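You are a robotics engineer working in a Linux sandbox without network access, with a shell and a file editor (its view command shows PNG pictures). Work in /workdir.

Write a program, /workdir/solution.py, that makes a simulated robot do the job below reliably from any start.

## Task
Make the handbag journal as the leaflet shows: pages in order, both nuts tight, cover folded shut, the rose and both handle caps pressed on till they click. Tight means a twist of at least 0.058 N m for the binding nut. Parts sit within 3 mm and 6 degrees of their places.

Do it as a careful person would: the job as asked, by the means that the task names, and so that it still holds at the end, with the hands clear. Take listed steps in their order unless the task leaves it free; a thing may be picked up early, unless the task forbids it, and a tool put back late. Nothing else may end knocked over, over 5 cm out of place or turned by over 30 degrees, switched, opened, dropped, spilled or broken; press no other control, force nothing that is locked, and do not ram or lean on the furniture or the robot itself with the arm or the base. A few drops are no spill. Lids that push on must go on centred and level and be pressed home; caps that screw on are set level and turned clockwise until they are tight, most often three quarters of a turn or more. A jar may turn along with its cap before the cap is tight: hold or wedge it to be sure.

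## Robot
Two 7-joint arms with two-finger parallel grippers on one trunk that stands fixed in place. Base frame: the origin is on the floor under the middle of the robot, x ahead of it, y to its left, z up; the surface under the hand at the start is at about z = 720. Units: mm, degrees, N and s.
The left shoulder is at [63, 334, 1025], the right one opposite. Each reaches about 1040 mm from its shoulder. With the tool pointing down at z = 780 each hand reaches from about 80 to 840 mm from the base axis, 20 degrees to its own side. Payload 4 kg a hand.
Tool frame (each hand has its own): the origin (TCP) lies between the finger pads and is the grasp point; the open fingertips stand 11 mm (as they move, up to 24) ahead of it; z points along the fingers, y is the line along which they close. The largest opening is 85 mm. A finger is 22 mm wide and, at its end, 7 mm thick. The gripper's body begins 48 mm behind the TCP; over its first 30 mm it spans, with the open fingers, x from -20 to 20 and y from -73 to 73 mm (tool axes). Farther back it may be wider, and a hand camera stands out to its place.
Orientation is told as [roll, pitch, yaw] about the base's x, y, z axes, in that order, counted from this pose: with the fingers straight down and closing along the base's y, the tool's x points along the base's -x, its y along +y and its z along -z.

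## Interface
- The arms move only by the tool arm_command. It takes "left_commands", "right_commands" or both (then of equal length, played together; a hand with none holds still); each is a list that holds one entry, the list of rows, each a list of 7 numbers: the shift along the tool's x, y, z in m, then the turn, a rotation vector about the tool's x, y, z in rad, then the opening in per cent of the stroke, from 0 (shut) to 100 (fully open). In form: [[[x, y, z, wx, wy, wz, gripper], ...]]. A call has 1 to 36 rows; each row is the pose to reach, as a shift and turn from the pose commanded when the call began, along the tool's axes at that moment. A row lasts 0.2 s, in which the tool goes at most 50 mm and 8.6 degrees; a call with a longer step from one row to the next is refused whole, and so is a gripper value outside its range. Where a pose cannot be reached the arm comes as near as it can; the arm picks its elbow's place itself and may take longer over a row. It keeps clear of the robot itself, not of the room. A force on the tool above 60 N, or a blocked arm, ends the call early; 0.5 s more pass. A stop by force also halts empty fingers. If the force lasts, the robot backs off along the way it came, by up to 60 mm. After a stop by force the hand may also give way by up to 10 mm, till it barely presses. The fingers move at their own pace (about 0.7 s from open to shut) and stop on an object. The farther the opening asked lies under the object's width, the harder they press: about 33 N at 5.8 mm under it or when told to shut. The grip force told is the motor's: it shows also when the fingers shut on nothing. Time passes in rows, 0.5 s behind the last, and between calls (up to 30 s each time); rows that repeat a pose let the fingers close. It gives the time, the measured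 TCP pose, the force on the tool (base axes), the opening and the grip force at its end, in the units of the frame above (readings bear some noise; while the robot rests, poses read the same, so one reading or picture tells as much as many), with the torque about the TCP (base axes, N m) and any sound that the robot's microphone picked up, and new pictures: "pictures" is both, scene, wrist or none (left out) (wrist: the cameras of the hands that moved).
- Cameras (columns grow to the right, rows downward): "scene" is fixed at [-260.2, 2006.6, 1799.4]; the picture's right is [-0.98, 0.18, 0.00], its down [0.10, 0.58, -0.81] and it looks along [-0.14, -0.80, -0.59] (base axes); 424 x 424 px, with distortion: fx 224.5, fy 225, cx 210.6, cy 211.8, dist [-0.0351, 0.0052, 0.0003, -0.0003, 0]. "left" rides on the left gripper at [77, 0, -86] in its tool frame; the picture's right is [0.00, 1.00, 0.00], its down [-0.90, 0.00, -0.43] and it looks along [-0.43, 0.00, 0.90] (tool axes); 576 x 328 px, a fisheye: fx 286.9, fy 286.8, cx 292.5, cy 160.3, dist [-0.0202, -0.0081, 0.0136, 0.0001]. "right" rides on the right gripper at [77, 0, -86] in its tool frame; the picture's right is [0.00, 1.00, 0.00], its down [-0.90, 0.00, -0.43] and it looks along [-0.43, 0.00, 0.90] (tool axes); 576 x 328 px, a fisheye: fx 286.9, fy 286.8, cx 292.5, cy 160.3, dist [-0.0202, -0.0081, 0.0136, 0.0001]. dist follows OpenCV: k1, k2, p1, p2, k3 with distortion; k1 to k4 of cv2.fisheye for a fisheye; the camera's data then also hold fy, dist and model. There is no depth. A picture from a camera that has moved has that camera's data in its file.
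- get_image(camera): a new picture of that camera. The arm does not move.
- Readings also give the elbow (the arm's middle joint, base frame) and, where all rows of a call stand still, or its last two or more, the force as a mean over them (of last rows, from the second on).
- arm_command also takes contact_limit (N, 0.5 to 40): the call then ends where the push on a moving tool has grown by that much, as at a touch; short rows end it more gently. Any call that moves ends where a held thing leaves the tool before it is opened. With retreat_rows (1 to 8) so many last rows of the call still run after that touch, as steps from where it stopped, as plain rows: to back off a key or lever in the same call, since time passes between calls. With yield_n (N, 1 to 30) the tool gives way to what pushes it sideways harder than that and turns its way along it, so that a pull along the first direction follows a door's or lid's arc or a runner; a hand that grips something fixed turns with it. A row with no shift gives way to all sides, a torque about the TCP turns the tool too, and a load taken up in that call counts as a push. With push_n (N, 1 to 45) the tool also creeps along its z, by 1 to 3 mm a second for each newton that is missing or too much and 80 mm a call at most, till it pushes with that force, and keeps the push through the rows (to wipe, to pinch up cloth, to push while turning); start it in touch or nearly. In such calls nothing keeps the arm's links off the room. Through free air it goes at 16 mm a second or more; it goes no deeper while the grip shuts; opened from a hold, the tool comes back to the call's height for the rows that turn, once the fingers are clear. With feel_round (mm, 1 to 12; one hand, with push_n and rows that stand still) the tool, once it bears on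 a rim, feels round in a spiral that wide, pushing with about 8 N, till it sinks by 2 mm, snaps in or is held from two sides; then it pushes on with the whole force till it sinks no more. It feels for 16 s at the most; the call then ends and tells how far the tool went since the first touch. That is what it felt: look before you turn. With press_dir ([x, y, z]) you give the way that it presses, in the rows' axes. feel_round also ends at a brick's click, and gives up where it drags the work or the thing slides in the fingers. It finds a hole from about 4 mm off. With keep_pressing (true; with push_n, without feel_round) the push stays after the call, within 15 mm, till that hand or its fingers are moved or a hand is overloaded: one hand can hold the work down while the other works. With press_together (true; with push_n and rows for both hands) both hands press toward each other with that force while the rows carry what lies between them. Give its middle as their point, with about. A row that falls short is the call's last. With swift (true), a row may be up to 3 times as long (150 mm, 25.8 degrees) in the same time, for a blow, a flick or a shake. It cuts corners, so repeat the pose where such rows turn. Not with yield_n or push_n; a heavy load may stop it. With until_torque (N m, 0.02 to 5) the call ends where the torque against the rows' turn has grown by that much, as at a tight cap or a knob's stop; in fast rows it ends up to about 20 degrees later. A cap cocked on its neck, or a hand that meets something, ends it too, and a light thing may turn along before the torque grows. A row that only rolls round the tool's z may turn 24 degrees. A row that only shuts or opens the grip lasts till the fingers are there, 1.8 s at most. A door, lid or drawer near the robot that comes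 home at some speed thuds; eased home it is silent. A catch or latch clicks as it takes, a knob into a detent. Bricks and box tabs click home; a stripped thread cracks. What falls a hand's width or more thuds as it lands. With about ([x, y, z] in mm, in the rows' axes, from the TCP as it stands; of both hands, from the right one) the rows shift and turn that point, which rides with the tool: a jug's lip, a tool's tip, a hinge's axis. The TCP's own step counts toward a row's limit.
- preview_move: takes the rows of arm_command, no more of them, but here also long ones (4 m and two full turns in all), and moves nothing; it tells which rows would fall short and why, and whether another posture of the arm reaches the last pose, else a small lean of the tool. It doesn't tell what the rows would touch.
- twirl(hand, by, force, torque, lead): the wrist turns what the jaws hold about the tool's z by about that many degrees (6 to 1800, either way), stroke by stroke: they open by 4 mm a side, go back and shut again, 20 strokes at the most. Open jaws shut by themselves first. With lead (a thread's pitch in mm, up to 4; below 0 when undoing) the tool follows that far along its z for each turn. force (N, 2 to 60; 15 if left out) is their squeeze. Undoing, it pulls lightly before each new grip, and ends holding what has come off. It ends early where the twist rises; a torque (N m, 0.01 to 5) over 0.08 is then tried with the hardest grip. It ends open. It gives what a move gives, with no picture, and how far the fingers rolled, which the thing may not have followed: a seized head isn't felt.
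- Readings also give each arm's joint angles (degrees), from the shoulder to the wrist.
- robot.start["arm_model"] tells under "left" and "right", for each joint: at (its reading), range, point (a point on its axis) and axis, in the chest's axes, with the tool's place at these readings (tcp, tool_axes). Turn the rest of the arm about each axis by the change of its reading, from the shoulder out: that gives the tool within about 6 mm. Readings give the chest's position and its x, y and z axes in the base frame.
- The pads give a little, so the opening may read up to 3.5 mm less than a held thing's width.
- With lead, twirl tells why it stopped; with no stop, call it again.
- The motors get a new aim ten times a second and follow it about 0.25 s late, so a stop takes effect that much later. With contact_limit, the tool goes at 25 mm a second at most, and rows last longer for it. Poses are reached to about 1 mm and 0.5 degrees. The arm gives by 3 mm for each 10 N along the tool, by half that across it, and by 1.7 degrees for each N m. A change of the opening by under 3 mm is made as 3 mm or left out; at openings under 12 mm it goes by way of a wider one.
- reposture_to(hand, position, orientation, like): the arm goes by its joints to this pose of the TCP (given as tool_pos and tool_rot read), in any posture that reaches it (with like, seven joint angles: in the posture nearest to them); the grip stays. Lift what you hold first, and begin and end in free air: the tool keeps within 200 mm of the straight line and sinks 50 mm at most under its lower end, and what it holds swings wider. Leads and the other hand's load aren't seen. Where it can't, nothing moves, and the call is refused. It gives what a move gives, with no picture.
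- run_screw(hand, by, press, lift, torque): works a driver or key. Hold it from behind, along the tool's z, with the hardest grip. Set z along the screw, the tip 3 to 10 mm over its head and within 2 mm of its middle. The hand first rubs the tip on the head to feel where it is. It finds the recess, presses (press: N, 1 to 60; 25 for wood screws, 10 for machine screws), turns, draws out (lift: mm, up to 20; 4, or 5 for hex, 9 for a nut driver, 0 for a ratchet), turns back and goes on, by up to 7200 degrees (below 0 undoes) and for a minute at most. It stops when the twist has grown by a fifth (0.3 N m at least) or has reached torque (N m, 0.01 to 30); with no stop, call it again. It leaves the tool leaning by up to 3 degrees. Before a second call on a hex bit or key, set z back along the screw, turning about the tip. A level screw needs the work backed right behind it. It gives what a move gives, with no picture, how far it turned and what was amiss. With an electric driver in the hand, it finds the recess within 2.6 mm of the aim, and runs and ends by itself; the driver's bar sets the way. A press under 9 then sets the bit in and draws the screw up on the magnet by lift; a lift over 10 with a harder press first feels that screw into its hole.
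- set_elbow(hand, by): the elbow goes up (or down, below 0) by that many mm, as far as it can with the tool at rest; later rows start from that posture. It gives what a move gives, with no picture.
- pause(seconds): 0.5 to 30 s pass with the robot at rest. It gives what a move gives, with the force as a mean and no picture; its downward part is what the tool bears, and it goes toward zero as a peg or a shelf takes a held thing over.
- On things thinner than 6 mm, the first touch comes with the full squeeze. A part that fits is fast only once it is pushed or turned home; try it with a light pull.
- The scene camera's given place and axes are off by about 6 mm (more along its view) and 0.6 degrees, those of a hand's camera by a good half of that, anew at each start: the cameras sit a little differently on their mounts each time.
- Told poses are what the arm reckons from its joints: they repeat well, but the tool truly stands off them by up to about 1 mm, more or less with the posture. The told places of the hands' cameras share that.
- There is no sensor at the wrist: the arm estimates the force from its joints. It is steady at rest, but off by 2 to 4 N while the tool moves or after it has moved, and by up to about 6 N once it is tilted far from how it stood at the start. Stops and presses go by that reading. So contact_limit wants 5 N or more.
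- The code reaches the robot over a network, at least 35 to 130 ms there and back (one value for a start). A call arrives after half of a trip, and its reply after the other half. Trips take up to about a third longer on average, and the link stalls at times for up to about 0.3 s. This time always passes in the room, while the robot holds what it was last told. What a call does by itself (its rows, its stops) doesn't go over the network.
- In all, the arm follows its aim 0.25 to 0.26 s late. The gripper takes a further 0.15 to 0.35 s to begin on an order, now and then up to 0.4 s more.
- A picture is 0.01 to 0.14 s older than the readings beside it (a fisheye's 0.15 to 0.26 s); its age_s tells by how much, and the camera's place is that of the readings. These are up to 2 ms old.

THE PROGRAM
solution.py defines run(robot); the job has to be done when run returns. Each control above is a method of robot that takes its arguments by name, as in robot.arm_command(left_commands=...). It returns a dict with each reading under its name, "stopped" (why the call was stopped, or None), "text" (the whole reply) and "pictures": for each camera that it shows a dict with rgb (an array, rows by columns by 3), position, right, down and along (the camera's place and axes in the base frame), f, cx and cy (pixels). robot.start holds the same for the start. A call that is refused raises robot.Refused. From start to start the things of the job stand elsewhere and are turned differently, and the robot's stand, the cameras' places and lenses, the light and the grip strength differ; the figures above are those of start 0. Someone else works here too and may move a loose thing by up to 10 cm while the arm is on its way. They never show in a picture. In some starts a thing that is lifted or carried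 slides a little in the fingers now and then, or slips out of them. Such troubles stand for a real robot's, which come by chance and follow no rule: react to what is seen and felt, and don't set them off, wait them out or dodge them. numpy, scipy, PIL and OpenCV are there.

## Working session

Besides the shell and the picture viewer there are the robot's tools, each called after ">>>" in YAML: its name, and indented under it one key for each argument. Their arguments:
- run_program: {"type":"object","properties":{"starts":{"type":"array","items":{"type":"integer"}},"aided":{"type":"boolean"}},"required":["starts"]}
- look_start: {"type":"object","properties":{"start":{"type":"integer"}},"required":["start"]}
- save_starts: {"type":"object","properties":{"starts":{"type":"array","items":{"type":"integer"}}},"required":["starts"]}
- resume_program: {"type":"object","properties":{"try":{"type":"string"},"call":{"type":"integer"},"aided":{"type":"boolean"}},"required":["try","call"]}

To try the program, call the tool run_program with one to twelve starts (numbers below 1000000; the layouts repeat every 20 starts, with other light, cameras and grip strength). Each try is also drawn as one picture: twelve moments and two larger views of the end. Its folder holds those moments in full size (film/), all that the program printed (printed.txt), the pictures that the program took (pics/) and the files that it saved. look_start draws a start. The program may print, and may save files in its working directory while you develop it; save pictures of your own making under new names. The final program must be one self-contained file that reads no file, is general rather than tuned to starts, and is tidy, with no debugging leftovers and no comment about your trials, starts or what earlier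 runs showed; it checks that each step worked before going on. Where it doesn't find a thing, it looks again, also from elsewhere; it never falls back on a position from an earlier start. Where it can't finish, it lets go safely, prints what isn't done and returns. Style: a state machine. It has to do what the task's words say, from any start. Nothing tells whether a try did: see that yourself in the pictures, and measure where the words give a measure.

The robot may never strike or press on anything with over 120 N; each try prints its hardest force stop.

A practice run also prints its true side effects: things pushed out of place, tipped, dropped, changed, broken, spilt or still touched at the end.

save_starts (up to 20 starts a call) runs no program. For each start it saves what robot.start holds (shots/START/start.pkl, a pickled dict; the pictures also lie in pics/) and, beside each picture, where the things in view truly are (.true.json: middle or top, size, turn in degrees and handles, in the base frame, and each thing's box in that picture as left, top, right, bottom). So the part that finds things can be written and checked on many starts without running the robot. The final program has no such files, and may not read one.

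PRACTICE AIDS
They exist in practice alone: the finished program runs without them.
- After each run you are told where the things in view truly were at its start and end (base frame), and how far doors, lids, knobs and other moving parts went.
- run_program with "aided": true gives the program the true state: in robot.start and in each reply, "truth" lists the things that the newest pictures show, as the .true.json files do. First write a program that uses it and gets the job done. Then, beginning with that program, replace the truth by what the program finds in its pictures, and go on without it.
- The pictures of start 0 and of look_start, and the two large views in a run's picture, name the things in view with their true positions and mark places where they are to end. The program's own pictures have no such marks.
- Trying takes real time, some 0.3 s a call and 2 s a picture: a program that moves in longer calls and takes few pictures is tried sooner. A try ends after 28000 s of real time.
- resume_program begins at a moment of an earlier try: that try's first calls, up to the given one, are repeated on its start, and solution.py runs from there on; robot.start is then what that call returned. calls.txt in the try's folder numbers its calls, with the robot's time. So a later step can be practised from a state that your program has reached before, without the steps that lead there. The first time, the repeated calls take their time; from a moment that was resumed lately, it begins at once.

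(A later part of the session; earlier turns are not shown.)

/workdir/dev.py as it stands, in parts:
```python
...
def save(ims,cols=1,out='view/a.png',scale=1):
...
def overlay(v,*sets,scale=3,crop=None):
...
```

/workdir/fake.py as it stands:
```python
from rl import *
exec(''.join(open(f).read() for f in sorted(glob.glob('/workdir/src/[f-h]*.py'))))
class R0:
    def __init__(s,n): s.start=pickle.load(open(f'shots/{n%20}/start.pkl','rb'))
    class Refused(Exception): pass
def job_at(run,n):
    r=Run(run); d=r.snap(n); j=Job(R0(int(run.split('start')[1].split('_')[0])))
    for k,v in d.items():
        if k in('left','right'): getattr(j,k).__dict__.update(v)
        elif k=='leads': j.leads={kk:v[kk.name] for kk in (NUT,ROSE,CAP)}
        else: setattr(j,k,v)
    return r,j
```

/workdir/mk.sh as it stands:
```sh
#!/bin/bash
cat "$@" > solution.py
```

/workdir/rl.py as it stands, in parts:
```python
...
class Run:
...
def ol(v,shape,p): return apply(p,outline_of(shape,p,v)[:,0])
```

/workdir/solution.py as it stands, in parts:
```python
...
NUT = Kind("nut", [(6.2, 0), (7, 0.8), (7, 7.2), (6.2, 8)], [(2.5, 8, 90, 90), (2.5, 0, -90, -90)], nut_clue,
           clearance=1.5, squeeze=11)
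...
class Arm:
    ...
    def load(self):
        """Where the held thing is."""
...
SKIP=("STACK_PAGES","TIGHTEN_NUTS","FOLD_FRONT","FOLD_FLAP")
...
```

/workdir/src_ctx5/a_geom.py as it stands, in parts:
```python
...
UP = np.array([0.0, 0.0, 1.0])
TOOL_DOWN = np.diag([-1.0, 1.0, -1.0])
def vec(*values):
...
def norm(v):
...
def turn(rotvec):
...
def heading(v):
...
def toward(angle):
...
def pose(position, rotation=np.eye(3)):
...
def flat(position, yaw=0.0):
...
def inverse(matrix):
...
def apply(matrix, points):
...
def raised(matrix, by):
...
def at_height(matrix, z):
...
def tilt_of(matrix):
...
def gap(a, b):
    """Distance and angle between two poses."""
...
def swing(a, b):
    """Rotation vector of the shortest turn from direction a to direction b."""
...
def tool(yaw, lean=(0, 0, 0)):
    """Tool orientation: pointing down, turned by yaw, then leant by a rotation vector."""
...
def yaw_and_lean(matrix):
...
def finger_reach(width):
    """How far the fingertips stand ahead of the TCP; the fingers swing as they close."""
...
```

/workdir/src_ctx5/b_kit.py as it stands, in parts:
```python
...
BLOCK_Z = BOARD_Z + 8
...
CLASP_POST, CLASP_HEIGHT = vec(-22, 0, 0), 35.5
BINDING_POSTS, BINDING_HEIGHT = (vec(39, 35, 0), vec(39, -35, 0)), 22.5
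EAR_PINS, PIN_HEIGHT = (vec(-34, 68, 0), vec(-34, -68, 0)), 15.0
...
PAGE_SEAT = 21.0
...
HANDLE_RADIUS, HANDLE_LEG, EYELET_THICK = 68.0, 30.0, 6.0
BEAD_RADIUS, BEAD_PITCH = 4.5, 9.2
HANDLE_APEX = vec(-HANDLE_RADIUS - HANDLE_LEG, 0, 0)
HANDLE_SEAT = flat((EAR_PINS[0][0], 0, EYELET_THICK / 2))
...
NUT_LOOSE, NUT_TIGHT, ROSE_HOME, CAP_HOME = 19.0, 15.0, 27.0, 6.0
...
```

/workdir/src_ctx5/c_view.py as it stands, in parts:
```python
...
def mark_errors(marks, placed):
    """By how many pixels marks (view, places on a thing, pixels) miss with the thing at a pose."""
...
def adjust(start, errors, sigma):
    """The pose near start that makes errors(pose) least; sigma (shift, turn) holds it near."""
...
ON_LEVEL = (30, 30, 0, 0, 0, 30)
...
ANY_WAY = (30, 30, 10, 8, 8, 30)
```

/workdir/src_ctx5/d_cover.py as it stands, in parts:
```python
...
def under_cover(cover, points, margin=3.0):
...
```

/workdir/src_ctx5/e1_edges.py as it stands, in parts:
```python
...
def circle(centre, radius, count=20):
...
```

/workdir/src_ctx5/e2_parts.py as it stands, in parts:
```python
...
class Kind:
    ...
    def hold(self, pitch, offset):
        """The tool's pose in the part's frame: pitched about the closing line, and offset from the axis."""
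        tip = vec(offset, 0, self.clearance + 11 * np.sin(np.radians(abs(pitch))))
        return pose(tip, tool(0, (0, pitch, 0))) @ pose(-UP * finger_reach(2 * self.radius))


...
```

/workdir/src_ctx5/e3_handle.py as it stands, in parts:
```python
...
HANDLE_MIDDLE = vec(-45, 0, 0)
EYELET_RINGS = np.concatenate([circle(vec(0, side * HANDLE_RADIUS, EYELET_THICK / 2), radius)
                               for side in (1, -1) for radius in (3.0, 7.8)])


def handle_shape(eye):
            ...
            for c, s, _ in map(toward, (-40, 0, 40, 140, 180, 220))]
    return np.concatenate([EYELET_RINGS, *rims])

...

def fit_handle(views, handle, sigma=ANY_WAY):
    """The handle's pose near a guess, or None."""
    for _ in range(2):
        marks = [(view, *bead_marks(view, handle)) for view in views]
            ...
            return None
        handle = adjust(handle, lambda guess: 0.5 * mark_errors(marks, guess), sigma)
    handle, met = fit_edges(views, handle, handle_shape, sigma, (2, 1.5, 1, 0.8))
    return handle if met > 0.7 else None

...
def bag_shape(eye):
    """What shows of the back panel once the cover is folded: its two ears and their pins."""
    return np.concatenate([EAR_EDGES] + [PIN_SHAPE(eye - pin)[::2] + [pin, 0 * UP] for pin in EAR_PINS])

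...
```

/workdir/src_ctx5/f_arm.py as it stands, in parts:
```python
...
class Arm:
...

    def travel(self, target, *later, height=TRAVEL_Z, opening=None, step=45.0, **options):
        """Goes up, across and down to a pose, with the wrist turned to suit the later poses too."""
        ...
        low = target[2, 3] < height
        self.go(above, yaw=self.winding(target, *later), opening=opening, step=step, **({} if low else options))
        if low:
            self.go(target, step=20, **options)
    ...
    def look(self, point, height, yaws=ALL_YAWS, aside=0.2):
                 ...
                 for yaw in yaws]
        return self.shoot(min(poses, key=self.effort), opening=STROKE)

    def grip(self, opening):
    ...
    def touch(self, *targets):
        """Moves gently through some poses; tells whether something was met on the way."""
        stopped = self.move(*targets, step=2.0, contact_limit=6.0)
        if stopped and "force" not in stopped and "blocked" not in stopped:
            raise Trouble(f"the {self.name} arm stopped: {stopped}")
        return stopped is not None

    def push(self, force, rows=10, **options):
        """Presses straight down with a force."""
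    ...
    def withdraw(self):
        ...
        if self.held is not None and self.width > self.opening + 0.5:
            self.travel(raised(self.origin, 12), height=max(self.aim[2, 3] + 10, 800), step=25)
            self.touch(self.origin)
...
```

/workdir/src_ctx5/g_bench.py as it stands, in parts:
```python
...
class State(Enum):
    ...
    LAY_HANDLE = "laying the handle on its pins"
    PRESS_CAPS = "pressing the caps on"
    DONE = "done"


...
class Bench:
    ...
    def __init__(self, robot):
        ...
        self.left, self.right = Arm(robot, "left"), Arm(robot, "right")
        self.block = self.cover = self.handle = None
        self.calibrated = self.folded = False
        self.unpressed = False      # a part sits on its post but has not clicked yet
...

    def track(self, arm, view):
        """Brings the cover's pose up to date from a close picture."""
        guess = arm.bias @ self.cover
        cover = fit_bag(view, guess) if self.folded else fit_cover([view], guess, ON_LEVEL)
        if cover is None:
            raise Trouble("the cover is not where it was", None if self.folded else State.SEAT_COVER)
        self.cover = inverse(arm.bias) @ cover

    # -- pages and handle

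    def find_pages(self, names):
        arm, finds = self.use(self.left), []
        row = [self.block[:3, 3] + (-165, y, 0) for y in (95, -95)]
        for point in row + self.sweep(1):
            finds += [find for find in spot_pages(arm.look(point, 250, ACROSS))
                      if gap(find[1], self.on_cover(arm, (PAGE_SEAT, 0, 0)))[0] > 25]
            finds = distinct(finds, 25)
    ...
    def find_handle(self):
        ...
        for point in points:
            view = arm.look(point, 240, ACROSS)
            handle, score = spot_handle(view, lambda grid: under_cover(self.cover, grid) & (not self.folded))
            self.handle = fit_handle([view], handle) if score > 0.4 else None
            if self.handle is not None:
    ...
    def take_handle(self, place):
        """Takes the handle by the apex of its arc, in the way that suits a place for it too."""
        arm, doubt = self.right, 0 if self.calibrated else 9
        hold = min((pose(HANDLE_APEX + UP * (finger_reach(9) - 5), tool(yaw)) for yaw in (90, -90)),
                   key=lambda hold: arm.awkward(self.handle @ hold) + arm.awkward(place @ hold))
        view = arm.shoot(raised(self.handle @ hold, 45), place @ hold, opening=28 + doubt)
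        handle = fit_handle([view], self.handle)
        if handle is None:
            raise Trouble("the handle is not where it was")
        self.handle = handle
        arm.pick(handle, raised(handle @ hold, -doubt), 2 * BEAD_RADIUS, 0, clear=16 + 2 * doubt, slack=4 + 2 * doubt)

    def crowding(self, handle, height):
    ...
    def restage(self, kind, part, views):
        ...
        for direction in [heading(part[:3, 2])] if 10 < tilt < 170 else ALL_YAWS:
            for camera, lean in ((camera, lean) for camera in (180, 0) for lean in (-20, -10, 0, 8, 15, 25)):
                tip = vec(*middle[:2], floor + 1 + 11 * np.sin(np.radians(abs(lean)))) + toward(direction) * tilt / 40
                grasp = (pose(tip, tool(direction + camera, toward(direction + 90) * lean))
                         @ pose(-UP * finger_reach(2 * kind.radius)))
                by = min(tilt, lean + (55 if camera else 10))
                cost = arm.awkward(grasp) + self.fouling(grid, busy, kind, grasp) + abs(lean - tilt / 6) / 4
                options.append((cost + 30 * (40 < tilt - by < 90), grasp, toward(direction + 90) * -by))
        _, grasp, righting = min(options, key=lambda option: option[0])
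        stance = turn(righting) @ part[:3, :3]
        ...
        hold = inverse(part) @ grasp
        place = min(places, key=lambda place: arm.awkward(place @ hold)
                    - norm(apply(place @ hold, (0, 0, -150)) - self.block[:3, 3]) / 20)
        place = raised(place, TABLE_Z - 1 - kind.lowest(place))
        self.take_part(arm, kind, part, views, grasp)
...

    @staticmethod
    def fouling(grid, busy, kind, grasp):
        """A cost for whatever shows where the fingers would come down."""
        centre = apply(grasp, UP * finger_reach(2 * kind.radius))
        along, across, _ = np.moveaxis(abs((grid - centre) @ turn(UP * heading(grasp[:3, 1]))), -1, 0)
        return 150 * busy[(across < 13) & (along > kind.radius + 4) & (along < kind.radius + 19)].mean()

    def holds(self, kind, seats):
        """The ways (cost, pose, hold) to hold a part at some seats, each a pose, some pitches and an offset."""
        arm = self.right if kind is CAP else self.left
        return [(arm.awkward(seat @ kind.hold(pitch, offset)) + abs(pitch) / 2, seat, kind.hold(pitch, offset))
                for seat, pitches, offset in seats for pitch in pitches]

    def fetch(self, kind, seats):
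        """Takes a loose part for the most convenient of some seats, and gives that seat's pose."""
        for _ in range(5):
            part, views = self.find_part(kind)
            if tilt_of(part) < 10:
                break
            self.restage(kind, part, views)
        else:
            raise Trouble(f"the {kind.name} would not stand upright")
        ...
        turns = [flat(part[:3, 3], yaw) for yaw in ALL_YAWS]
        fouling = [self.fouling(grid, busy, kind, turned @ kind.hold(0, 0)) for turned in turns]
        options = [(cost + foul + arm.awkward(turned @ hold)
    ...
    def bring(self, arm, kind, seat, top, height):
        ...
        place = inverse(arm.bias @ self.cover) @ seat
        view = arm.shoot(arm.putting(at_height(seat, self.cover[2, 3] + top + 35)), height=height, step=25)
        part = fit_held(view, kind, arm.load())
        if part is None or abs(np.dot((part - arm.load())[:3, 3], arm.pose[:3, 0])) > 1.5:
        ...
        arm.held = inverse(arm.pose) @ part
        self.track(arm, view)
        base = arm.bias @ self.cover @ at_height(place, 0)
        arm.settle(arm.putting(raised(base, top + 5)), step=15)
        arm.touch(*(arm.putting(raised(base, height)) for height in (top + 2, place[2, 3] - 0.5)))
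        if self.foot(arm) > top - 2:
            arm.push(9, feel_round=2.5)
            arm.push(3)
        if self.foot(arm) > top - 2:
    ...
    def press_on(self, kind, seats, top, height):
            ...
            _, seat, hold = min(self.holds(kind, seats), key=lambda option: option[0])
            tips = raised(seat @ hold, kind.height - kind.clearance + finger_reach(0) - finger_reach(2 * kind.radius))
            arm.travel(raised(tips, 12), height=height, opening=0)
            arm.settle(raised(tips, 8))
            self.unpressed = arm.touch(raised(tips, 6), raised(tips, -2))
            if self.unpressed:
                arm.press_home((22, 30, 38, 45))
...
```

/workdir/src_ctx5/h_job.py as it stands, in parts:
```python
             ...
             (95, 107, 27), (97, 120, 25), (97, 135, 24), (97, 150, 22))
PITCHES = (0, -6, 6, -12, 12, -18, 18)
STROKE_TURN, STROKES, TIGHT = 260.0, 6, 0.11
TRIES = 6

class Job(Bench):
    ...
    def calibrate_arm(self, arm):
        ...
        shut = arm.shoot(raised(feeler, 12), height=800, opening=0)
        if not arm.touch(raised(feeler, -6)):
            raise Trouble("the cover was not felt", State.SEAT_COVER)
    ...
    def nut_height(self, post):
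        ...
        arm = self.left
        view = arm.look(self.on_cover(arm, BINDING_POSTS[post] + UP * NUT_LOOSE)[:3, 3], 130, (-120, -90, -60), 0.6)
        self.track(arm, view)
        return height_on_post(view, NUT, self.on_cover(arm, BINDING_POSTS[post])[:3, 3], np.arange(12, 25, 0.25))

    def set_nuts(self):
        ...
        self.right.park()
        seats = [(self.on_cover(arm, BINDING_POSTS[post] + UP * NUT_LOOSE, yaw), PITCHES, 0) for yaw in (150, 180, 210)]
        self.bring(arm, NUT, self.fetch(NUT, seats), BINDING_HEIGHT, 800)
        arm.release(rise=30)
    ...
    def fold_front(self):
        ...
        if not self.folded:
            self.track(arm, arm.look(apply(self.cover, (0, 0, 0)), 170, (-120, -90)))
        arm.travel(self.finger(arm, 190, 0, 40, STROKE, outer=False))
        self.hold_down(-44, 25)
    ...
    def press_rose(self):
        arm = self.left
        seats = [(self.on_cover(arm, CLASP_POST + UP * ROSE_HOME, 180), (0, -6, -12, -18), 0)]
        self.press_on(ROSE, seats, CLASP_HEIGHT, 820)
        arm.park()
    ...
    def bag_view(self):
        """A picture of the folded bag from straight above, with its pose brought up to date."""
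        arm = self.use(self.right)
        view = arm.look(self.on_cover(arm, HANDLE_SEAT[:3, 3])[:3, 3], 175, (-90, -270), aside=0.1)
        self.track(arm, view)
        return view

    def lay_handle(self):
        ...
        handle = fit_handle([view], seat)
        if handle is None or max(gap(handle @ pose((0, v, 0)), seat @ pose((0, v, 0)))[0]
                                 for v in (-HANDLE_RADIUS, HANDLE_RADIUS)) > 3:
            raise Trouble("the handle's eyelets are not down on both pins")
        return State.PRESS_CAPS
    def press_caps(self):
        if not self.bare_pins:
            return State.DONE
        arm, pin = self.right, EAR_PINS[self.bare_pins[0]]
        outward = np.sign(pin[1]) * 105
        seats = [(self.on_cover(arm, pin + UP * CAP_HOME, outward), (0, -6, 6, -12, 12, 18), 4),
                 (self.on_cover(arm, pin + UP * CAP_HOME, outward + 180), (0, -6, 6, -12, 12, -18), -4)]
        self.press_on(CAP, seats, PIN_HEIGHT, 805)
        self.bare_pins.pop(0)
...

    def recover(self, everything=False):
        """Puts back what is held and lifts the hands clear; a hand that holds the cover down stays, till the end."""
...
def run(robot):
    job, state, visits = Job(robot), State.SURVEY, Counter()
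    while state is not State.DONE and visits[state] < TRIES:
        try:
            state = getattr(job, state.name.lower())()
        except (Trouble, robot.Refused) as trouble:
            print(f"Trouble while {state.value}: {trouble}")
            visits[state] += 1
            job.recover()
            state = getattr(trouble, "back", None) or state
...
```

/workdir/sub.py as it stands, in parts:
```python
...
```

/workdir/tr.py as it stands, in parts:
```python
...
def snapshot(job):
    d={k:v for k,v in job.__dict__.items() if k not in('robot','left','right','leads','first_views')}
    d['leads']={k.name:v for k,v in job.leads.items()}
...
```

```bash
cd /workdir && cat > t.py <<'EOF'
from sub import sub
sub('src/e3_handle.py',
('''EYELET_RINGS = np.concatenate([circle(vec(0, side * HANDLE_RADIUS, EYELET_THICK / 2), radius)
                               for side in (1, -1) for radius in (3.0, 7.8)])
''','''HANDLE_ENDS = (vec(0, HANDLE_RADIUS, 0), vec(0, -HANDLE_RADIUS, 0))
EYELET_SHAPE = turned_shape([(7.8, -3), (7.8, 3)], [(7.8, 3, 0, 90), (3, 3, 90, 90)])


def copies(shape, places):
    """The shape of several like things that stand at some places."""
    return lambda eye: np.concatenate([shape(eye - place) + [place, 0 * UP] for place in places])
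'''),
('''np.concatenate([EYELET_RINGS, *rims])''','''np.concatenate([copies(EYELET_SHAPE, HANDLE_ENDS)(eye), *rims])'''),
('''def fit_handle(views, handle, sigma=ANY_WAY):
    """The handle's pose near a guess, or None."""
''','''def fit_handle(views, guess, sigma=ANY_WAY):
    """The handle's pose near a guess, or None."""
    handle = guess
'''),
('''        handle = adjust(handle, lambda guess: 0.5 * mark_errors(marks, guess), sigma)
    handle, met = fit_edges(views, handle, handle_shape, sigma, (2, 1.5, 1, 0.8))
''','''        handle = adjust(handle, lambda placed: 0.5 * mark_errors(marks, placed), sigma)
    handle, met = max((fit_edges(views, start, handle_shape, sigma, (2, 1.5, 1, 0.8)) for start in (guess, handle)),
                      key=lambda fit: fit[1])
'''),
('''[EAR_EDGES] + [PIN_SHAPE(eye - pin)[::2] + [pin, 0 * UP] for pin in EAR_PINS])''','''[EAR_EDGES, copies(PIN_SHAPE, EAR_PINS)(eye)[::2]])'''))
EOF
python3 t.py; cat > t.py <<'EOF'
from fake import *
cases=[('023_start6',96,flat((513.2,13.9,760.7),90.2)),('023_start11',111,flat((554.8,-150.7,760.7),92.5)),('023_start16',150,flat((601.4,10.3,759.1),92.2)),('023_start18',136,flat((646.5,-31.2,761),89.6)),('023_start6',81,flat((491.9,-185.2,736.6),90))]
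ims=[]
for run,a,g in cases:
    r=Run(run); v=r(a)
    for sg in ((5,5,2,4,4,3),(3,3,1,1,1,2)):
        h=fit_handle([v],g,sg); print(run,P(h),fit_edges([v],h,handle_shape,sg,(0.8,))[1], P(fit_edges([v],g,handle_shape,sg,(1.5,1,0.8))[0]))
    ims.append(overlay(v,ol(v,handle_shape,h),scale=2)[:,:,:])
save(ims[:4],2,scale=0.8)
EOF
python3 t.py
```

```text
023_start6 ([513.77, 12.38, 760.69], 90.05, 0.31) 0.9060402684563759 ([513.76, 12.84, 760.97], 89.88, 0.7)
023_start6 ([513.77, 12.37, 760.66], 90.06, 0.33) 0.9060402684563759 ([513.76, 12.88, 761.31], 89.85, 1.03)
023_start11 ([554.66, -150.78, 762.35], 92.37, 1.63) 0.9205298013245033 ([554.66, -150.79, 762.3], 92.38, 1.6)
023_start11 ([554.66, -150.79, 762.27], 92.38, 1.57) 0.9337748344370861 ([554.65, -150.8, 762.17], 92.39, 1.53)
023_start16 ([601.75, 8.79, 758.39], 92.27, 0.57) 0.8733333333333333 ([601.74, 8.79, 758.4], 92.27, 0.57)
023_start16 ([601.75, 8.8, 758.42], 92.27, 0.55) 0.8733333333333333 ([601.74, 8.8, 758.42], 92.27, 0.55)
023_start18 ([646.67, -30.48, 760.61], 89.48, 1.06) 0.8933333333333333 ([646.66, -30.48, 760.63], 89.49, 1.06)
023_start18 ([646.66, -30.48, 760.61], 89.49, 1.07) 0.8866666666666667 ([646.66, -30.48, 760.62], 89.49, 1.06)
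023_start6 ([491.76, -184.7, 736.32], 89.85, 1.2) 0.9337016574585635 ([491.76, -184.69, 736.31], 89.84, 1.21)
023_start6 ([491.76, -184.7, 736.31], 89.84, 1.21) 0.9337016574585635 ([491.76, -184.69, 736.32], 89.84, 1.2)
```

```bash
cd /workdir && awk '/PRESS_CAPS/{f=1} f' runs/023_start6/log.txt | grep -v "leads\|locate\|foot\| pick " | head -36 | sed -e 's/ q \[.*//' | cut -c1-230; cat runs/023_start6/printed.txt
```

```text
[102 227s] == PRESS_CAPS real 206
[108 239s]    fit_part ['V105', 'V108'] cap [292.79, -292.62, 732.0] -> [([292.2, -292.5, 722.3], 0.0, 0.0), 0.27]
[114 250s]    fit_part ['V111', 'V114'] cap [366.77, -284.73, 732.0] -> [([367.4, -283.6, 725.8], 0.0, 0.0), 0.53]
[117 255s]    fit_edges ['V117', 'V111', 'V114'] -> [([367.4, -283.7, 725.8], -135.0, 0.0), 0.97]
[119 259s]    right touch ([364.6, -286.5, 767.1], 45.0, 180.0) ([364.6, -286.5, 753.1], 45.0, 180.0) -> False ([365.4, -286.5, 752.6], 45.3, 179.9) w 29.4 F [1.6, -0.3, 1.4]
[120 260s]    right grip 0 -> None ([365.4, -286.5, 752.7], 45.3, 179.9) w 12.7 F [1.8, -0.2, 1.5]
[122 266s]    fit_held V122 cap ([581.3, 15.0, 785.0], -14.9, 0.1) -> ([581.7, 15.6, 785.0], -14.9, 0.1)
[122 266s]    fit_cover ['V122'] ([513.7, 47.9, 734.7], 90.2, 0.0) -> ([514.0, 48.2, 734.7], 90.1, 0.0)
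[124 270s]    right touch ([585.2, 13.5, 778.6], 165.4, 179.9) ([585.2, 13.5, 767.1], 165.4, 179.9) -> False ([585.0, 13.5, 769.2], 165.4, 179.6) w 12.7 F [0.1, -0.8, 4.1]
[125 272s]    right push 5 -> None ([585.3, 13.4, 769.1], 165.4, 179.6) w 12.7 F [0.4, -1.1, 5.1]
[126 274s]    right push 3 -> None ([584.6, 13.2, 769.2], 165.4, 179.8) w 12.7 F [0.7, -0.9, 2.8]
[127 275s]    right grip 18.7 -> None ([584.8, 13.2, 767.9], 165.4, 179.6) w 18.9 F [0.0, -0.1, 0.8]
[133 282s]    right touch ([585.7, 13.1, 782.8], 165.2, 180.0) ([585.7, 13.1, 774.8], 165.2, 180.0) -> True ([585.5, 13.1, 778.4], 165.4, 179.8) w 0.0 F [-0.4, 0.2, 3.1]
[134 285s]    ! arm_command heard: snap
[134 285s]    right push 22 -> None ([587.3, 14.1, 776.7], 165.4, 179.6) w 0.0 F [-4.7, -3.8, 21.5]
[135 286s]    right push 3 -> None ([585.6, 13.4, 777.1], 165.4, 179.7) w 0.0 F [2.1, -0.2, 2.9]
[136 287s] == PRESS_CAPS real 279
[145 310s]    fit_part ['V142', 'V145'] cap [262.78, -362.35, 732.0] -> [([263.0, -362.8, 719.6], 0.0, 0.0), 0.4]
[148 315s]    fit_edges ['V148', 'V142', 'V145'] -> [([263.0, -362.9, 719.7], -135.0, 0.0), 0.94]
[150 319s]    right touch ([271.2, -354.7, 763.2], 45.0, 162.0) ([271.2, -354.7, 749.2], 45.0, 162.0) -> False ([272.3, -354.8, 749.8], 45.0, 161.9) w 28.8 F [1.7, 1.3, -0.2]
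[151 320s]    ! arm_command stopped in row 1 (right hand): the held thing left the tool; the commanded pose is now the measured one
[151 320s]    right grip 0 -> None ([271.4, -354.9, 751.4], 44.7, 161.9) w 0.0 F [0.6, 0.8, 1.2]
[151 320s] XX Trouble the fingers did not close on the part
[152 321s]    right grip 6.0 -> None ([271.4, -354.9, 751.5], 44.7, 161.8) w 5.9 F [0.9, 0.8, -0.5]
[153 323s] == PRESS_CAPS real 302
[159 334s]    fit_part ['V156', 'V159'] cap [254.71, -366.52, 732.0] -> [([255.8, -367.3, 719.3], 0.0, 0.0), 0.41]
[162 339s]    fit_edges ['V162', 'V156', 'V159'] -> [([255.8, -367.4, 719.7], -150.0, 0.0), 0.94]
[164 342s]    right touch ([265.8, -361.6, 763.2], 30.0, 162.0) ([265.8, -361.6, 749.2], 30.0, 162.0) -> False ([265.8, -361.3, 750.0], 30.2, 161.7) w 29.4 F [1.1, 0.9, 0.4]
[165 344s]    right grip 0 -> None ([265.8, -361.3, 750.1], 30.2, 161.7) w 12.7 F [1.3, -0.2, 1.1]
[167 351s]    fit_held V167 cap ([445.6, 13.8, 786.5], 15.0, 0.4) -> ([446.0, 13.6, 786.5], 15.0, 0.4)
[167 351s]    fit_cover ['V167'] ([514.0, 48.2, 734.7], 90.1, 0.0) -> ([515.1, 48.4, 734.7], 90.4, 0.0)
[169 355s]    right touch ([435.7, 10.8, 782.2], -164.4, 161.7) ([435.7, 10.8, 770.7], -164.4, 161.7) -> True ([436.4, 10.4, 772.6], -164.2, 161.7) w 12.7 F [-1.6, -1.0, 2.0]
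[170 357s]    right push 5 -> None ([436.5, 11.3, 772.6], -164.2, 161.7) w 12.7 F [-0.1, -2.0, 4.4]
[171 359s]    right push 3 -> None ([436.4, 11.3, 772.7], -164.2, 161.7) w 12.7 F [-1.0, -2.3, 2.9]
[172 360s]    right grip 18.7 -> None ([436.4, 11.3, 772.7], -164.2, 161.7) w 18.3 F [-0.9, -2.1, 2.2]
[178 371s]    right touch ([442.2, 13.0, 782.8], 15.1, 180.0) ([442.2, 13.0, 774.8], 15.1, 180.0) -> True ([443.4, 13.4, 778.5], 15.4, 179.8) w 0.0 F [1.2, 0.2, 2.3]
SURVEY@0 SEAT_COVE@2 CALIBRATE@3 SEAT_COVE@30 CALIBRATE@31 MAKE_ROOM@31 PRESS_ROS@45 LAY_HANDL@77 Trouble while laying the handle on its pins: the fingers met something before they were round the part
LAY_HANDL@85 PRESS_CAP@102 PRESS_CAP@136 Trouble while pressing the caps on: the fingers did not close on the part
PRESS_CAP@153 PRESS_CAP@181 The journal is finished.
end 185 383.8 real 370
```

```bash
cd /workdir && cat > t.py <<'EOF'
from sub import sub
sub('src/e2_parts.py',
('''        tip = vec(offset, 0, self.clearance + 11 * np.sin(np.radians(abs(pitch))))
''','''        slope = np.sin(np.radians(pitch))
        tip = vec(offset, 0, max(self.clearance - offset * slope, 1.2 + 11 * abs(slope)))
'''))
sub('src/f_arm.py',
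('''        return self.shoot(min(poses, key=self.effort), opening=STROKE)
''','''        return self.shoot(min(poses, key=self.effort), **({"opening": STROKE} if self.held is None else {"step": 25}))
'''),
('''        """Moves gently through some poses; tells whether something was met on the way."""
''','''        """Moves gently down through some poses; tells whether something was met on the way."""
'''),
('''        return stopped is not None

''','''        short = self.pose[2, 3] > targets[-1][2, 3] + 1.8
        if short:
            self.adopt(self.reply)
        return short or stopped is not None

'''))
sub('src/g_bench.py',
('''        self.block = self.cover = self.handle = None
''','''        self.block = self.cover = self.handle = self.handle_view = None
'''),
('''    def track(self, arm, view):
        """Brings the cover's pose up to date from a close picture."""
        guess = arm.bias @ self.cover
        cover = fit_bag(view, guess) if self.folded else fit_cover([view], guess, ON_LEVEL)
        if cover is None:
            raise Trouble("the cover is not where it was", None if self.folded else State.SEAT_COVER)
        self.cover = inverse(arm.bias) @ cover
''','''    def track(self, arm, view):
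        """Brings the cover's pose up to date from a close picture; tells whether that showed it."""
        guess = arm.bias @ self.cover
        cover = fit_bag(view, guess) if self.folded else fit_cover([view], guess, ON_LEVEL)
        if cover is not None:
            self.cover = inverse(arm.bias) @ cover
        return cover is not None

    def look_at_cover(self, arm, point, height, yaws, aside=0.2):
        """A picture of a point of the cover, with its pose brought up to date; tries from two heights."""
        for rise in (0, 45):
            view = arm.look(self.on_cover(arm, point)[:3, 3], height + rise, yaws, aside)
            if self.track(arm, view):
                return view
        raise Trouble("the cover is not where it was", None if self.folded else State.SEAT_COVER)
'''),
('''            view = arm.look(point, 240, ACROSS)
            handle, score = spot_handle(view, lambda grid: under_cover(self.cover, grid) & (not self.folded))
''','''            view = self.handle_view = arm.look(point, 240, ACROSS)
            handle, score = spot_handle(view, lambda grid: under_cover(self.cover, grid) & (not self.folded))
'''),
('''        """Takes the handle by the apex of its arc, in the way that suits a place for it too."""
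        arm, doubt = self.right, 0 if self.calibrated else 9
        hold = min((pose(HANDLE_APEX + UP * (finger_reach(9) - 5), tool(yaw)) for yaw in (90, -90)),
                   key=lambda hold: arm.awkward(self.handle @ hold) + arm.awkward(place @ hold))
        view = arm.shoot(raised(self.handle @ hold, 45), place @ hold, opening=28 + doubt)
        handle = fit_handle([view], self.handle)
        if handle is None:
            raise Trouble("the handle is not where it was")
        self.handle = handle
        arm.pick(handle, raised(handle @ hold, -doubt), 2 * BEAD_RADIUS, 0, clear=16 + 2 * doubt, slack=4 + 2 * doubt)
''','''        """Takes the handle near the apex of its arc, where the fingers have room and a place for it is in reach."""
        arm, doubt = self.right, 0 if self.calibrated else 9
        grid, busy = clutter(self.handle_view, BLOCK_Z)
        options = []
        for run in BEAD_PITCH * np.arange(-5, 6):
            bead, along = bead_at(run)
            sunk = np.clip((BLOCK_Z + 2.5 - apply(self.handle, bead)[2]) / 2, 0, 1)
            for yaw in (0, 180):
                hold = pose(bead + UP * (finger_reach(2 * BEAD_RADIUS) - 5), tool(heading(along) + yaw))
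                cost = arm.awkward(self.handle @ hold) + arm.awkward(place @ hold) + abs(run) / 5
                options.append((cost + sunk * self.fouling(grid, busy, BEAD_RADIUS, self.handle @ hold), hold))
        _, hold = min(options, key=lambda option: option[0])
        view = arm.shoot(raised(self.handle @ hold, 45), place @ hold, opening=28 + doubt)
        handle = fit_handle([view, self.handle_view] if self.calibrated else [view], self.handle)
        if handle is None:
            raise Trouble("the handle is not where it was")
        self.handle = handle
        arm.pick(handle, raised(handle @ hold, -doubt), 2 * BEAD_RADIUS, 0, clear=16 + 2 * doubt, slack=5 + 2 * doubt)
'''),
('''for lean in (-20, -10, 0, 8, 15, 25)):
                tip = vec(*middle[:2], floor + 1 + 11 * np.sin(np.radians(abs(lean)))) + toward(direction) * tilt / 40
''','''for lean in (-20, -10, 0, 10, 20, 26)):
                tip = vec(*middle[:2], floor + 1 + 11 * np.sin(np.radians(abs(lean)))) - toward(direction) * lean / 10
'''),
('''                by = min(tilt, lean + (55 if camera else 10))
                cost = arm.awkward(grasp) + self.fouling(grid, busy, kind, grasp) + abs(lean - tilt / 6) / 4
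                options.append((cost + 30 * (40 < tilt - by < 90), grasp, toward(direction + 90) * -by))
''','''                by = min(tilt, lean + (42 if camera else 10))
                cost = arm.awkward(grasp) + self.fouling(grid, busy, kind.radius, grasp) + abs(lean - tilt / 4) / 4
                options.append((cost + 30 * (33 < tilt - by < 100), grasp, toward(direction + 90) * -by))
'''),
('''        place = min(places, key=lambda place: arm.awkward(place @ hold)
                    - norm(apply(place @ hold, (0, 0, -150)) - self.block[:3, 3]) / 20)
''','''        place = min(places, key=lambda place: arm.awkward(place @ hold) + self.cramped(arm, place, hold))
'''),
('''    @staticmethod
    def fouling(grid, busy, kind, grasp):
        """A cost for whatever shows where the fingers would come down."""
        centre = apply(grasp, UP * finger_reach(2 * kind.radius))
        along, across, _ = np.moveaxis(abs((grid - centre) @ turn(UP * heading(grasp[:3, 1]))), -1, 0)
        return 150 * busy[(across < 13) & (along > kind.radius + 4) & (along < kind.radius + 19)].mean()

    def holds(self, kind, seats):
        """The ways (cost, pose, hold) to hold a part at some seats, each a pose, some pitches and an offset."""
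        arm = self.right if kind is CAP else self.left
        return [(arm.awkward(seat @ kind.hold(pitch, offset)) + abs(pitch) / 2, seat, kind.hold(pitch, offset))
                for seat, pitches, offset in seats for pitch in pitches]
''','''    @staticmethod
    def cramped(arm, place, hold):
        """A cost for a wrist close to the shoulder, and for a part that could not be taken again in the same way."""
        wrist = apply(place @ hold, (0, 0, -310))
        again = pose(place[:3, 3], turn(swing(place[:3, 2], UP) * 0.25) @ TOOL_DOWN)
        return max(0, 430 - norm(wrist - arm.shoulder)) / 5 + (tilt_of(place) > 40) * arm.strain(again)

    @staticmethod
    def fouling(grid, busy, radius, grasp):
        """A cost for whatever shows where the fingers would come down beside a thing of a radius."""
        centre = apply(grasp, UP * finger_reach(2 * radius))
        along, across, _ = np.moveaxis(abs((grid - centre) @ turn(UP * heading(grasp[:3, 1]))), -1, 0)
        under = (across < 13) & (along > radius + 4) & (along < radius + 19)
        return 150 * busy[under].sum() / (under.sum() + 1)

    def holds(self, kind, seats):
        """The ways (cost, pose, hold) to hold a part at some seats, each a pose, a pitch and an offset."""
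        arm = self.right if kind is CAP else self.left
        return [(arm.awkward(seat @ kind.hold(pitch, offset)) + abs(pitch) / 2, seat, kind.hold(pitch, offset))
                for seat, pitch, offset in seats]
'''),
('''self.fouling(grid, busy, kind, turned @''','''self.fouling(grid, busy, kind.radius, turned @'''),
('''        view = arm.shoot(arm.putting(at_height(seat, self.cover[2, 3] + top + 35)), height=height, step=25)
''','''        over = arm.putting(at_height(seat, self.cover[2, 3] + top + 35))
        view = arm.shoot(over, height=height, step=25)
'''),
('''        self.track(arm, view)
        base = arm.bias @ self.cover @ at_height(place, 0)
''','''        if not self.track(arm, view):
            self.look_at_cover(arm, place[:3, 3], 170, arm.yaw + vec(-30, 0, 30))
            arm.travel(over, height=height, step=25)
        base = arm.bias @ self.cover @ at_height(place, 0)
'''),
('''        if self.foot(arm) > top - 2:
            arm.push(9, feel_round=2.5)
''','''        if top - 2 < self.foot(arm) < top + 2:
            arm.push(9, feel_round=2.5)
'''),
('''            tips = raised(seat @ hold, kind.height - kind.clearance + finger_reach(0) - finger_reach(2 * kind.radius))
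            arm.travel(raised(tips, 12), height=height, opening=0)
            arm.settle(raised(tips, 8))
            self.unpressed = arm.touch(raised(tips, 6), raised(tips, -2))
''','''            tips = raised(seat @ hold, (finger_reach(0) - apply(inverse(hold), UP * kind.height)[2]) / -hold[2, 2])
            arm.travel(raised(tips, 14), height=height, opening=0)
            arm.settle(raised(tips, 10))
            arm.touch(raised(tips, 8), raised(tips, -6))
            self.unpressed = arm.pose[2, 3] > tips[2, 3] - 1
'''))
sub('src/h_job.py',
('''        if not arm.touch(raised(feeler, -6)):''','''        if not arm.touch(raised(feeler, -10)):'''),
('''        self.track(arm, view)
        seat = self.on_cover(arm, (PAGE_SEAT, 0, level))
''','''        if not self.track(arm, view):
            raise Trouble("the cover is not where it was", State.SEAT_COVER)
        seat = self.on_cover(arm, (PAGE_SEAT, 0, level))
'''),
('''        view = arm.look(self.on_cover(arm, BINDING_POSTS[post] + UP * NUT_LOOSE)[:3, 3], 130, (-120, -90, -60), 0.6)
        self.track(arm, view)
''','''        view = self.look_at_cover(arm, BINDING_POSTS[post] + UP * NUT_LOOSE, 130, (-120, -90, -60), 0.6)
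'''),
('''        seats = [(self.on_cover(arm, BINDING_POSTS[post] + UP * NUT_LOOSE, yaw), PITCHES, 0) for yaw in (150, 180, 210)]
''','''        seats = [(self.on_cover(arm, BINDING_POSTS[post] + UP * NUT_LOOSE, yaw), pitch, 0)
                 for yaw in (150, 180, 210) for pitch in range(-18, 19, 6)]
'''),
('''PITCHES = (0, -6, 6, -12, 12, -18, 18)
''',''),
('''            self.track(arm, arm.look(apply(self.cover, (0, 0, 0)), 170, (-120, -90)))
''','''            self.look_at_cover(arm, (0, 0, 0), 170, (-120, -90))
'''),
('''        seats = [(self.on_cover(arm, CLASP_POST + UP * ROSE_HOME, 180), (0, -6, -12, -18), 0)]
''','''        seats = [(self.on_cover(arm, CLASP_POST + UP * ROSE_HOME, 180), pitch, 0) for pitch in (0, -6, -12, -18)]
'''),
('''        """A picture of the folded bag from straight above, with its pose brought up to date."""
        arm = self.use(self.right)
        view = arm.look(self.on_cover(arm, HANDLE_SEAT[:3, 3])[:3, 3], 175, (-90, -270), aside=0.1)
        self.track(arm, view)
        return view
''','''        """A picture of the folded bag and its handle from above, with the bag's pose brought up to date."""
        return self.look_at_cover(self.use(self.right), HANDLE_SEAT[:3, 3], 175, [-90], aside=0.1)
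'''),
('''        if handle is None or max(gap(handle @ pose((0, v, 0)), seat @ pose((0, v, 0)))[0]
                                 for v in (-HANDLE_RADIUS, HANDLE_RADIUS)) > 3:
''','''        if handle is None or max(map(norm, apply(handle, HANDLE_ENDS) - apply(seat, HANDLE_ENDS))) > 3.5:
'''),
('''        seats = [(self.on_cover(arm, pin + UP * CAP_HOME, outward), (0, -6, 6, -12, 12, 18), 4),
                 (self.on_cover(arm, pin + UP * CAP_HOME, outward + 180), (0, -6, 6, -12, 12, -18), -4)]
''','''        seats = [(self.on_cover(arm, pin + UP * CAP_HOME, outward + 90 - 90 * way), way * pitch,
                  way * min(4, 4 - pitch / 4)) for way in (1, -1) for pitch in range(-12, 19, 6)]
'''))
EOF
python3 t.py; cat > t.py <<'EOF'
from fake import *
for p,o in ((0,4),(12,1),(18,-.5),(-12,4)):
    hold=CAP.hold(p,o); tips=raised(hold,(finger_reach(0) - apply(inverse(hold), UP * CAP.height)[2]) / -hold[2, 2])
    print(p,o,apply(hold,[(x,0,finger_reach(13)) for x in(-11,0,11)]).round(1).tolist(), apply(inverse(tips),UP*12)[2]-finger_reach(0))
r,j=job_at('023_start11',180)
for vs,pt in (((155,158,161,164),[312.92, -390.68, 732.0]),((179,182,185,188),[374.85, -379.42, 732.0])):
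    views=[r(n) for n in vs]
    part,s=fit_part(views,CAP,vec(*pt)); print(P(part),part[:3,2])
    a=j.right
    def tp(arm,kind,part,views,grasp): a.held=inverse(grasp)@part; print('grasp',P(grasp),yaw_and_lean(grasp),'cap middle in tool',apply(inverse(grasp),CAP.middle(part))-UP*finger_reach(13),a.awkward(grasp))
    j.take_part=tp; j.left.park=lambda:0
    def tr(t,**k): print('travel',P(t),yaw_and_lean(t),'wrist',apply(t,(0,0,-310)),'wind',a.winding(t),'awk',a.awkward(t),'stance',P(t@a.held),(t@a.held)[:3,2],'corners',apply(t,[(x,0,finger_reach(13)) for x in(-11,11)])[:,2]-20); raise StopIteration
    a.travel=tr
    try: j.restage(CAP,part,views)
    except StopIteration: pass
r,j=job_at('023_start7',100); j.handle_view=r(104); j.handle=fit_handle([r(104)],flat((441.9, -352.8, 736.0), 136.0)); a=j.right
def sh(t,*x,**k): print(P(inverse(j.handle)@t)); raise StopIteration
a.shoot=sh
try: j.take_handle(j.cover@HANDLE_SEAT)
except StopIteration: pass
grid,busy=clutter(j.handle_view,734)
for run in BEAD_PITCH*np.arange(-5,6):
    b,al=bead_at(run); print(round(run),apply(j.handle,b),round(j.fouling(grid,busy,4.5,j.handle@pose(b+UP*19,tool(heading(al))))))
EOF
python3 t.py
```

```text
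0 4 [[15.0, 0.0, 3.0], [4.0, 0.0, 3.0], [-7.0, 0.0, 3.0]] -3.552713678800501e-15
12 1 [[11.8, 0.0, 1.2], [1.0, 0.0, 3.5], [-9.8, 0.0, 5.8]] -3.552713678800501e-15
18 -0.5 [[10.0, 0.0, 1.2], [-0.5, 0.0, 4.6], [-11.0, 0.0, 8.0]] 0.0
-12 4 [[14.8, 0.0, 6.1], [4.0, 0.0, 3.8], [-6.8, 0.0, 1.5]] 3.552713678800501e-15
([319.92, -391.94, 725.82], -70.94, 86.3) [-1.   -0.04  0.06]
grasp ([320.24, -391.93, 746.92], 2.45, 160.0) (-177.5514705811112, array([-0.85, 19.98,  0.  ])) cap middle in tool [ 1.16 -0.   -2.67] 0.0
travel ([369.65, -382.96, 767.41], -12.55, 170.0) (167.4485294188888, array([ 2.17,  9.76, -0.  ])) wrist [ 422.19 -394.65 1072.71] wind -192.5514705811112 awk 0.0 stance ([372.92, -383.68, 746.58], -129.45, 96.3) [-0.97  0.22 -0.11] corners [725.41 721.58]
([372.03, -385.06, 731.98], -27.36, 86.96) [0.47 0.88 0.05]
grasp ([377.8, -374.19, 753.07], 62.02, 160.0) (-117.98206376678021, array([-17.66,   9.38,   0.  ])) cap middle in tool [ 1.18 -0.   -2.61] 0.0
travel ([415.73, -366.89, 762.51], -102.98, 138.0) (77.01793623321977, array([-40.93,   9.44,   0.  ])) wrist [ 462.33 -164.76  992.88] wind -282.98206376678024 awk 18.88748372113082 stance ([412.85, -379.42, 741.74], 177.59, 24.96) [-0.09 -0.41  0.91] corners [717.09 731.82]
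([-81.1, 40.32, 64.2], -128.76, 180.0)
-46 [ 530.03 -380.89  734.26] 12
-37 [ 528.62 -389.96  733.66] 12
-28 [ 526.   -398.75  733.07] 11
-18 [ 522.21 -407.1   732.51] 13
-9 [ 517.33 -414.88  731.98] 20
0 [ 511.44 -421.92  731.49] 31
9 [ 504.65 -428.1   731.06] 35
18 [ 497.09 -433.32  730.69] 26
28 [ 488.89 -437.47  730.39] 11
37 [ 480.21 -440.48  730.16] 4
46 [ 471.2  -442.29  730.01] 2
```

```bash
cd /workdir && cat > t2.py <<'EOF'
from sub import sub
import re
sub('src/g_bench.py',
('turn(swing(place[:3, 2], UP) * 0.25)','turn(swing(UP, place[:3, 2]) / 4)'),
('''    PRESS_CAPS = "pressing the caps on"
''','''    PRESS_CAPS = "pressing the caps on"
    CHECK = "checking the finished journal"
'''))
sub('src/f_arm.py',
('''**({"opening": STROKE} if self.held is None else {"step": 25}))''','''opening=STROKE if self.held is None else None)'''),
('''height=TRAVEL_Z, opening=None, step=45.0, **options):''','''height=TRAVEL_Z, opening=None, **options):'''),
('''        self.go(above, yaw=self.winding(target, *later), opening=opening, step=step, **({} if low else options))
''','''        self.go(above, yaw=self.winding(target, *later), opening=opening, step=45 if self.held is None else 25,
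                **({} if low else options))
'''),
('''height=max(self.aim[2, 3] + 10, 800), step=25)''','''height=max(self.aim[2, 3] + 10, 800))'''))
for f in ('src/g_bench.py','src/h_job.py'):
    s=open(f).read(); s=re.sub(r'(height=\w+), step=2[05]\)',r'\1)',s); open(f,'w').write(s)
sub('src/h_job.py',
('''        if not self.bare_pins:
            return State.DONE
''','''        if not self.bare_pins:
            return State.CHECK
'''),
('''    def recover(self''','''    def check(self):
        """Looks whether the rose and the caps are still on their posts."""
        arm = self.right
        view = self.look_at_cover(arm, HANDLE_SEAT[:3, 3] + UP * 20, 170, [-90], aside=0.5)
        for kind, post, home in ((ROSE, CLASP_POST, ROSE_HOME), *((CAP, pin, CAP_HOME) for pin in EAR_PINS)):
            height_on_post(view, kind, self.on_cover(arm, post)[:3, 3], home + np.arange(-3, 4, 0.25))
        return State.DONE

    def recover(self'''),
('''    job, state, visits = Job(robot), State.SURVEY, Counter()
    while state is not State.DONE and visits[state] < TRIES:
        try:
            state = getattr(job, state.name.lower())()
        except (Trouble, robot.Refused) as trouble:
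            print(f"Trouble while {state.value}: {trouble}")
            visits[state] += 1
''','''    job, state, visits = Job(robot), State.SURVEY, Counter()
    while state is not State.DONE and visits[state] < MOST_VISITS:
        visits[state] += 1
        try:
            state = getattr(job, state.name.lower())()
        except (Trouble, robot.Refused, ValueError, cv2.error) as trouble:
            print(f"Trouble while {state.value}: {trouble}")
'''),
('TRIES = 6','MOST_VISITS = 14'))
EOF
python3 t2.py; python3 t.py | sed -n 5,10p; grep -n "step=2[05]" src/*.py
```

```text
([319.92, -391.94, 725.82], -70.94, 86.3) [-1.   -0.04  0.06]
grasp ([320.24, -391.93, 746.92], 2.45, 160.0) (-177.5514705811112, array([-0.85, 19.98,  0.  ])) cap middle in tool [ 1.16 -0.   -2.67] 0.0
travel ([371.91, -380.49, 767.41], -72.55, 170.0) (107.44852941888877, array([ 9.54,  3.  , -0.  ])) wrist [ 388.05 -431.84 1072.71] wind -252.55147058111123 awk 0.0 stance ([372.92, -383.68, 746.58], 170.55, 96.3) [-0.3   0.95 -0.11] corners [725.41 721.58]
([372.03, -385.06, 731.98], -27.36, 86.96) [0.47 0.88 0.05]
grasp ([377.8, -374.19, 753.07], 62.02, 160.0) (-117.98206376678021, array([-17.66,   9.38,   0.  ])) cap middle in tool [ 1.18 -0.   -2.61] 0.0
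travel ([415.73, -366.89, 762.51], -102.98, 138.0) (77.01793623321977, array([-40.93,   9.44,   0.  ])) wrist [ 462.33 -164.76  992.88] wind -282.98206376678024 awk 18.88748372113082 stance ([412.85, -379.42, 741.74], 177.59, 24.96) [-0.09 -0.41  0.91] corners [717.09 731.82]
src/f_arm.py:168:            self.go(at_height(self.aim, height), step=20)
src/f_arm.py:175:            self.go(target, step=20, **options)
src/f_arm.py:219:        self.settle(raised(grasp, clear + 3), step=20)
src/h_job.py:49:        arm.go(*(arm.putting(at_height(place, 765)) for place in (midway, self.seat())), step=20)
```

```bash
cd /workdir && cat > res.py <<'EOF'

RESUME=None
_init=Job.__init__
def init(self,robot):
    if RESUME is None: return _init(self,robot)
    class R0: start=pickle.load(open(f'/workdir/shots/{START%20}/start.pkl','rb'))
    _init(self,R0); self.robot=robot
    name,d=pickle.load(open(f'/workdir/runs/{RESUME[0]}/snaps.pkl','rb'))['snaps'][RESUME[1]]; Log.n=RESUME[1]
    for k,v in pickle.loads(d).items():
        if k in('left','right'):
            a=getattr(self,k); a.__dict__.update(v); a.robot=robot; a.read(robot.start)
        elif k=='leads': self.leads={kk:v[kk.name] for kk in (NUT,ROSE,CAP)}
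        else: setattr(self,k,v)
    Job.survey=lambda self: State[name]
Job.__init__=init
class Quit(BaseException): pass
LIMIT={}; SEEN=Counter(); TMAX=1700
_rec=Job.recover
def recover(self,everything=False):
    if not everything:
        st=SNAPS[max(SNAPS)][0]; SEEN[st]+=1
        if SEEN[st]>=LIMIT.get(st,3) or Log.t>TMAX: peek(self,'quit'); raise Quit
    _rec(self,everything)
Job.recover=recover
def peek(job,tag):
    for h in('left','right'):
        try: cv2.imwrite(f'peek_{Log.n:03d}_{tag}_{h}.jpg',np.asarray(job.robot.get_image(camera=h)['pictures'][h]['rgb'],np.uint8)[...,::-1])
        except Exception as e: log('peek',e)
def peeking(*names):
    for n in names:
        def mk(n,fn):
            def w(self,*a,**k):
                r=fn(self,*a,**k); log('  ',n,'done',st(self.left),st(self.right)); peek(self,n); return r
            return w
        setattr(Job,n,mk(n,getattr(Job,n)))
_run2=run
def run(robot):
    try: _run2(robot)
    except Quit: print('QUIT')
EOF
cat > opt.py <<'EOF'

import os
START=int(os.getcwd().split('start')[-1].split('_')[0])
if START in (6,7,0): SKIP=("SET_NUTS","TIGHTEN_NUTS")
LIMIT={"FOLD_FRONT":1,"FOLD_FLAP":1}
peeking('lead_panel','close_panel')
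EOF
sed -i "s/if k not in('robot','left','right','leads','first_views')/if k not in('robot','left','right','leads','first_views','handle_view')/" tr.py
./mk.sh src/[a-z]*.py tr.py res.py opt.py && python3 -c "
import ast;ast.parse(open('solution.py').read())"
```

```text
(no output)
```

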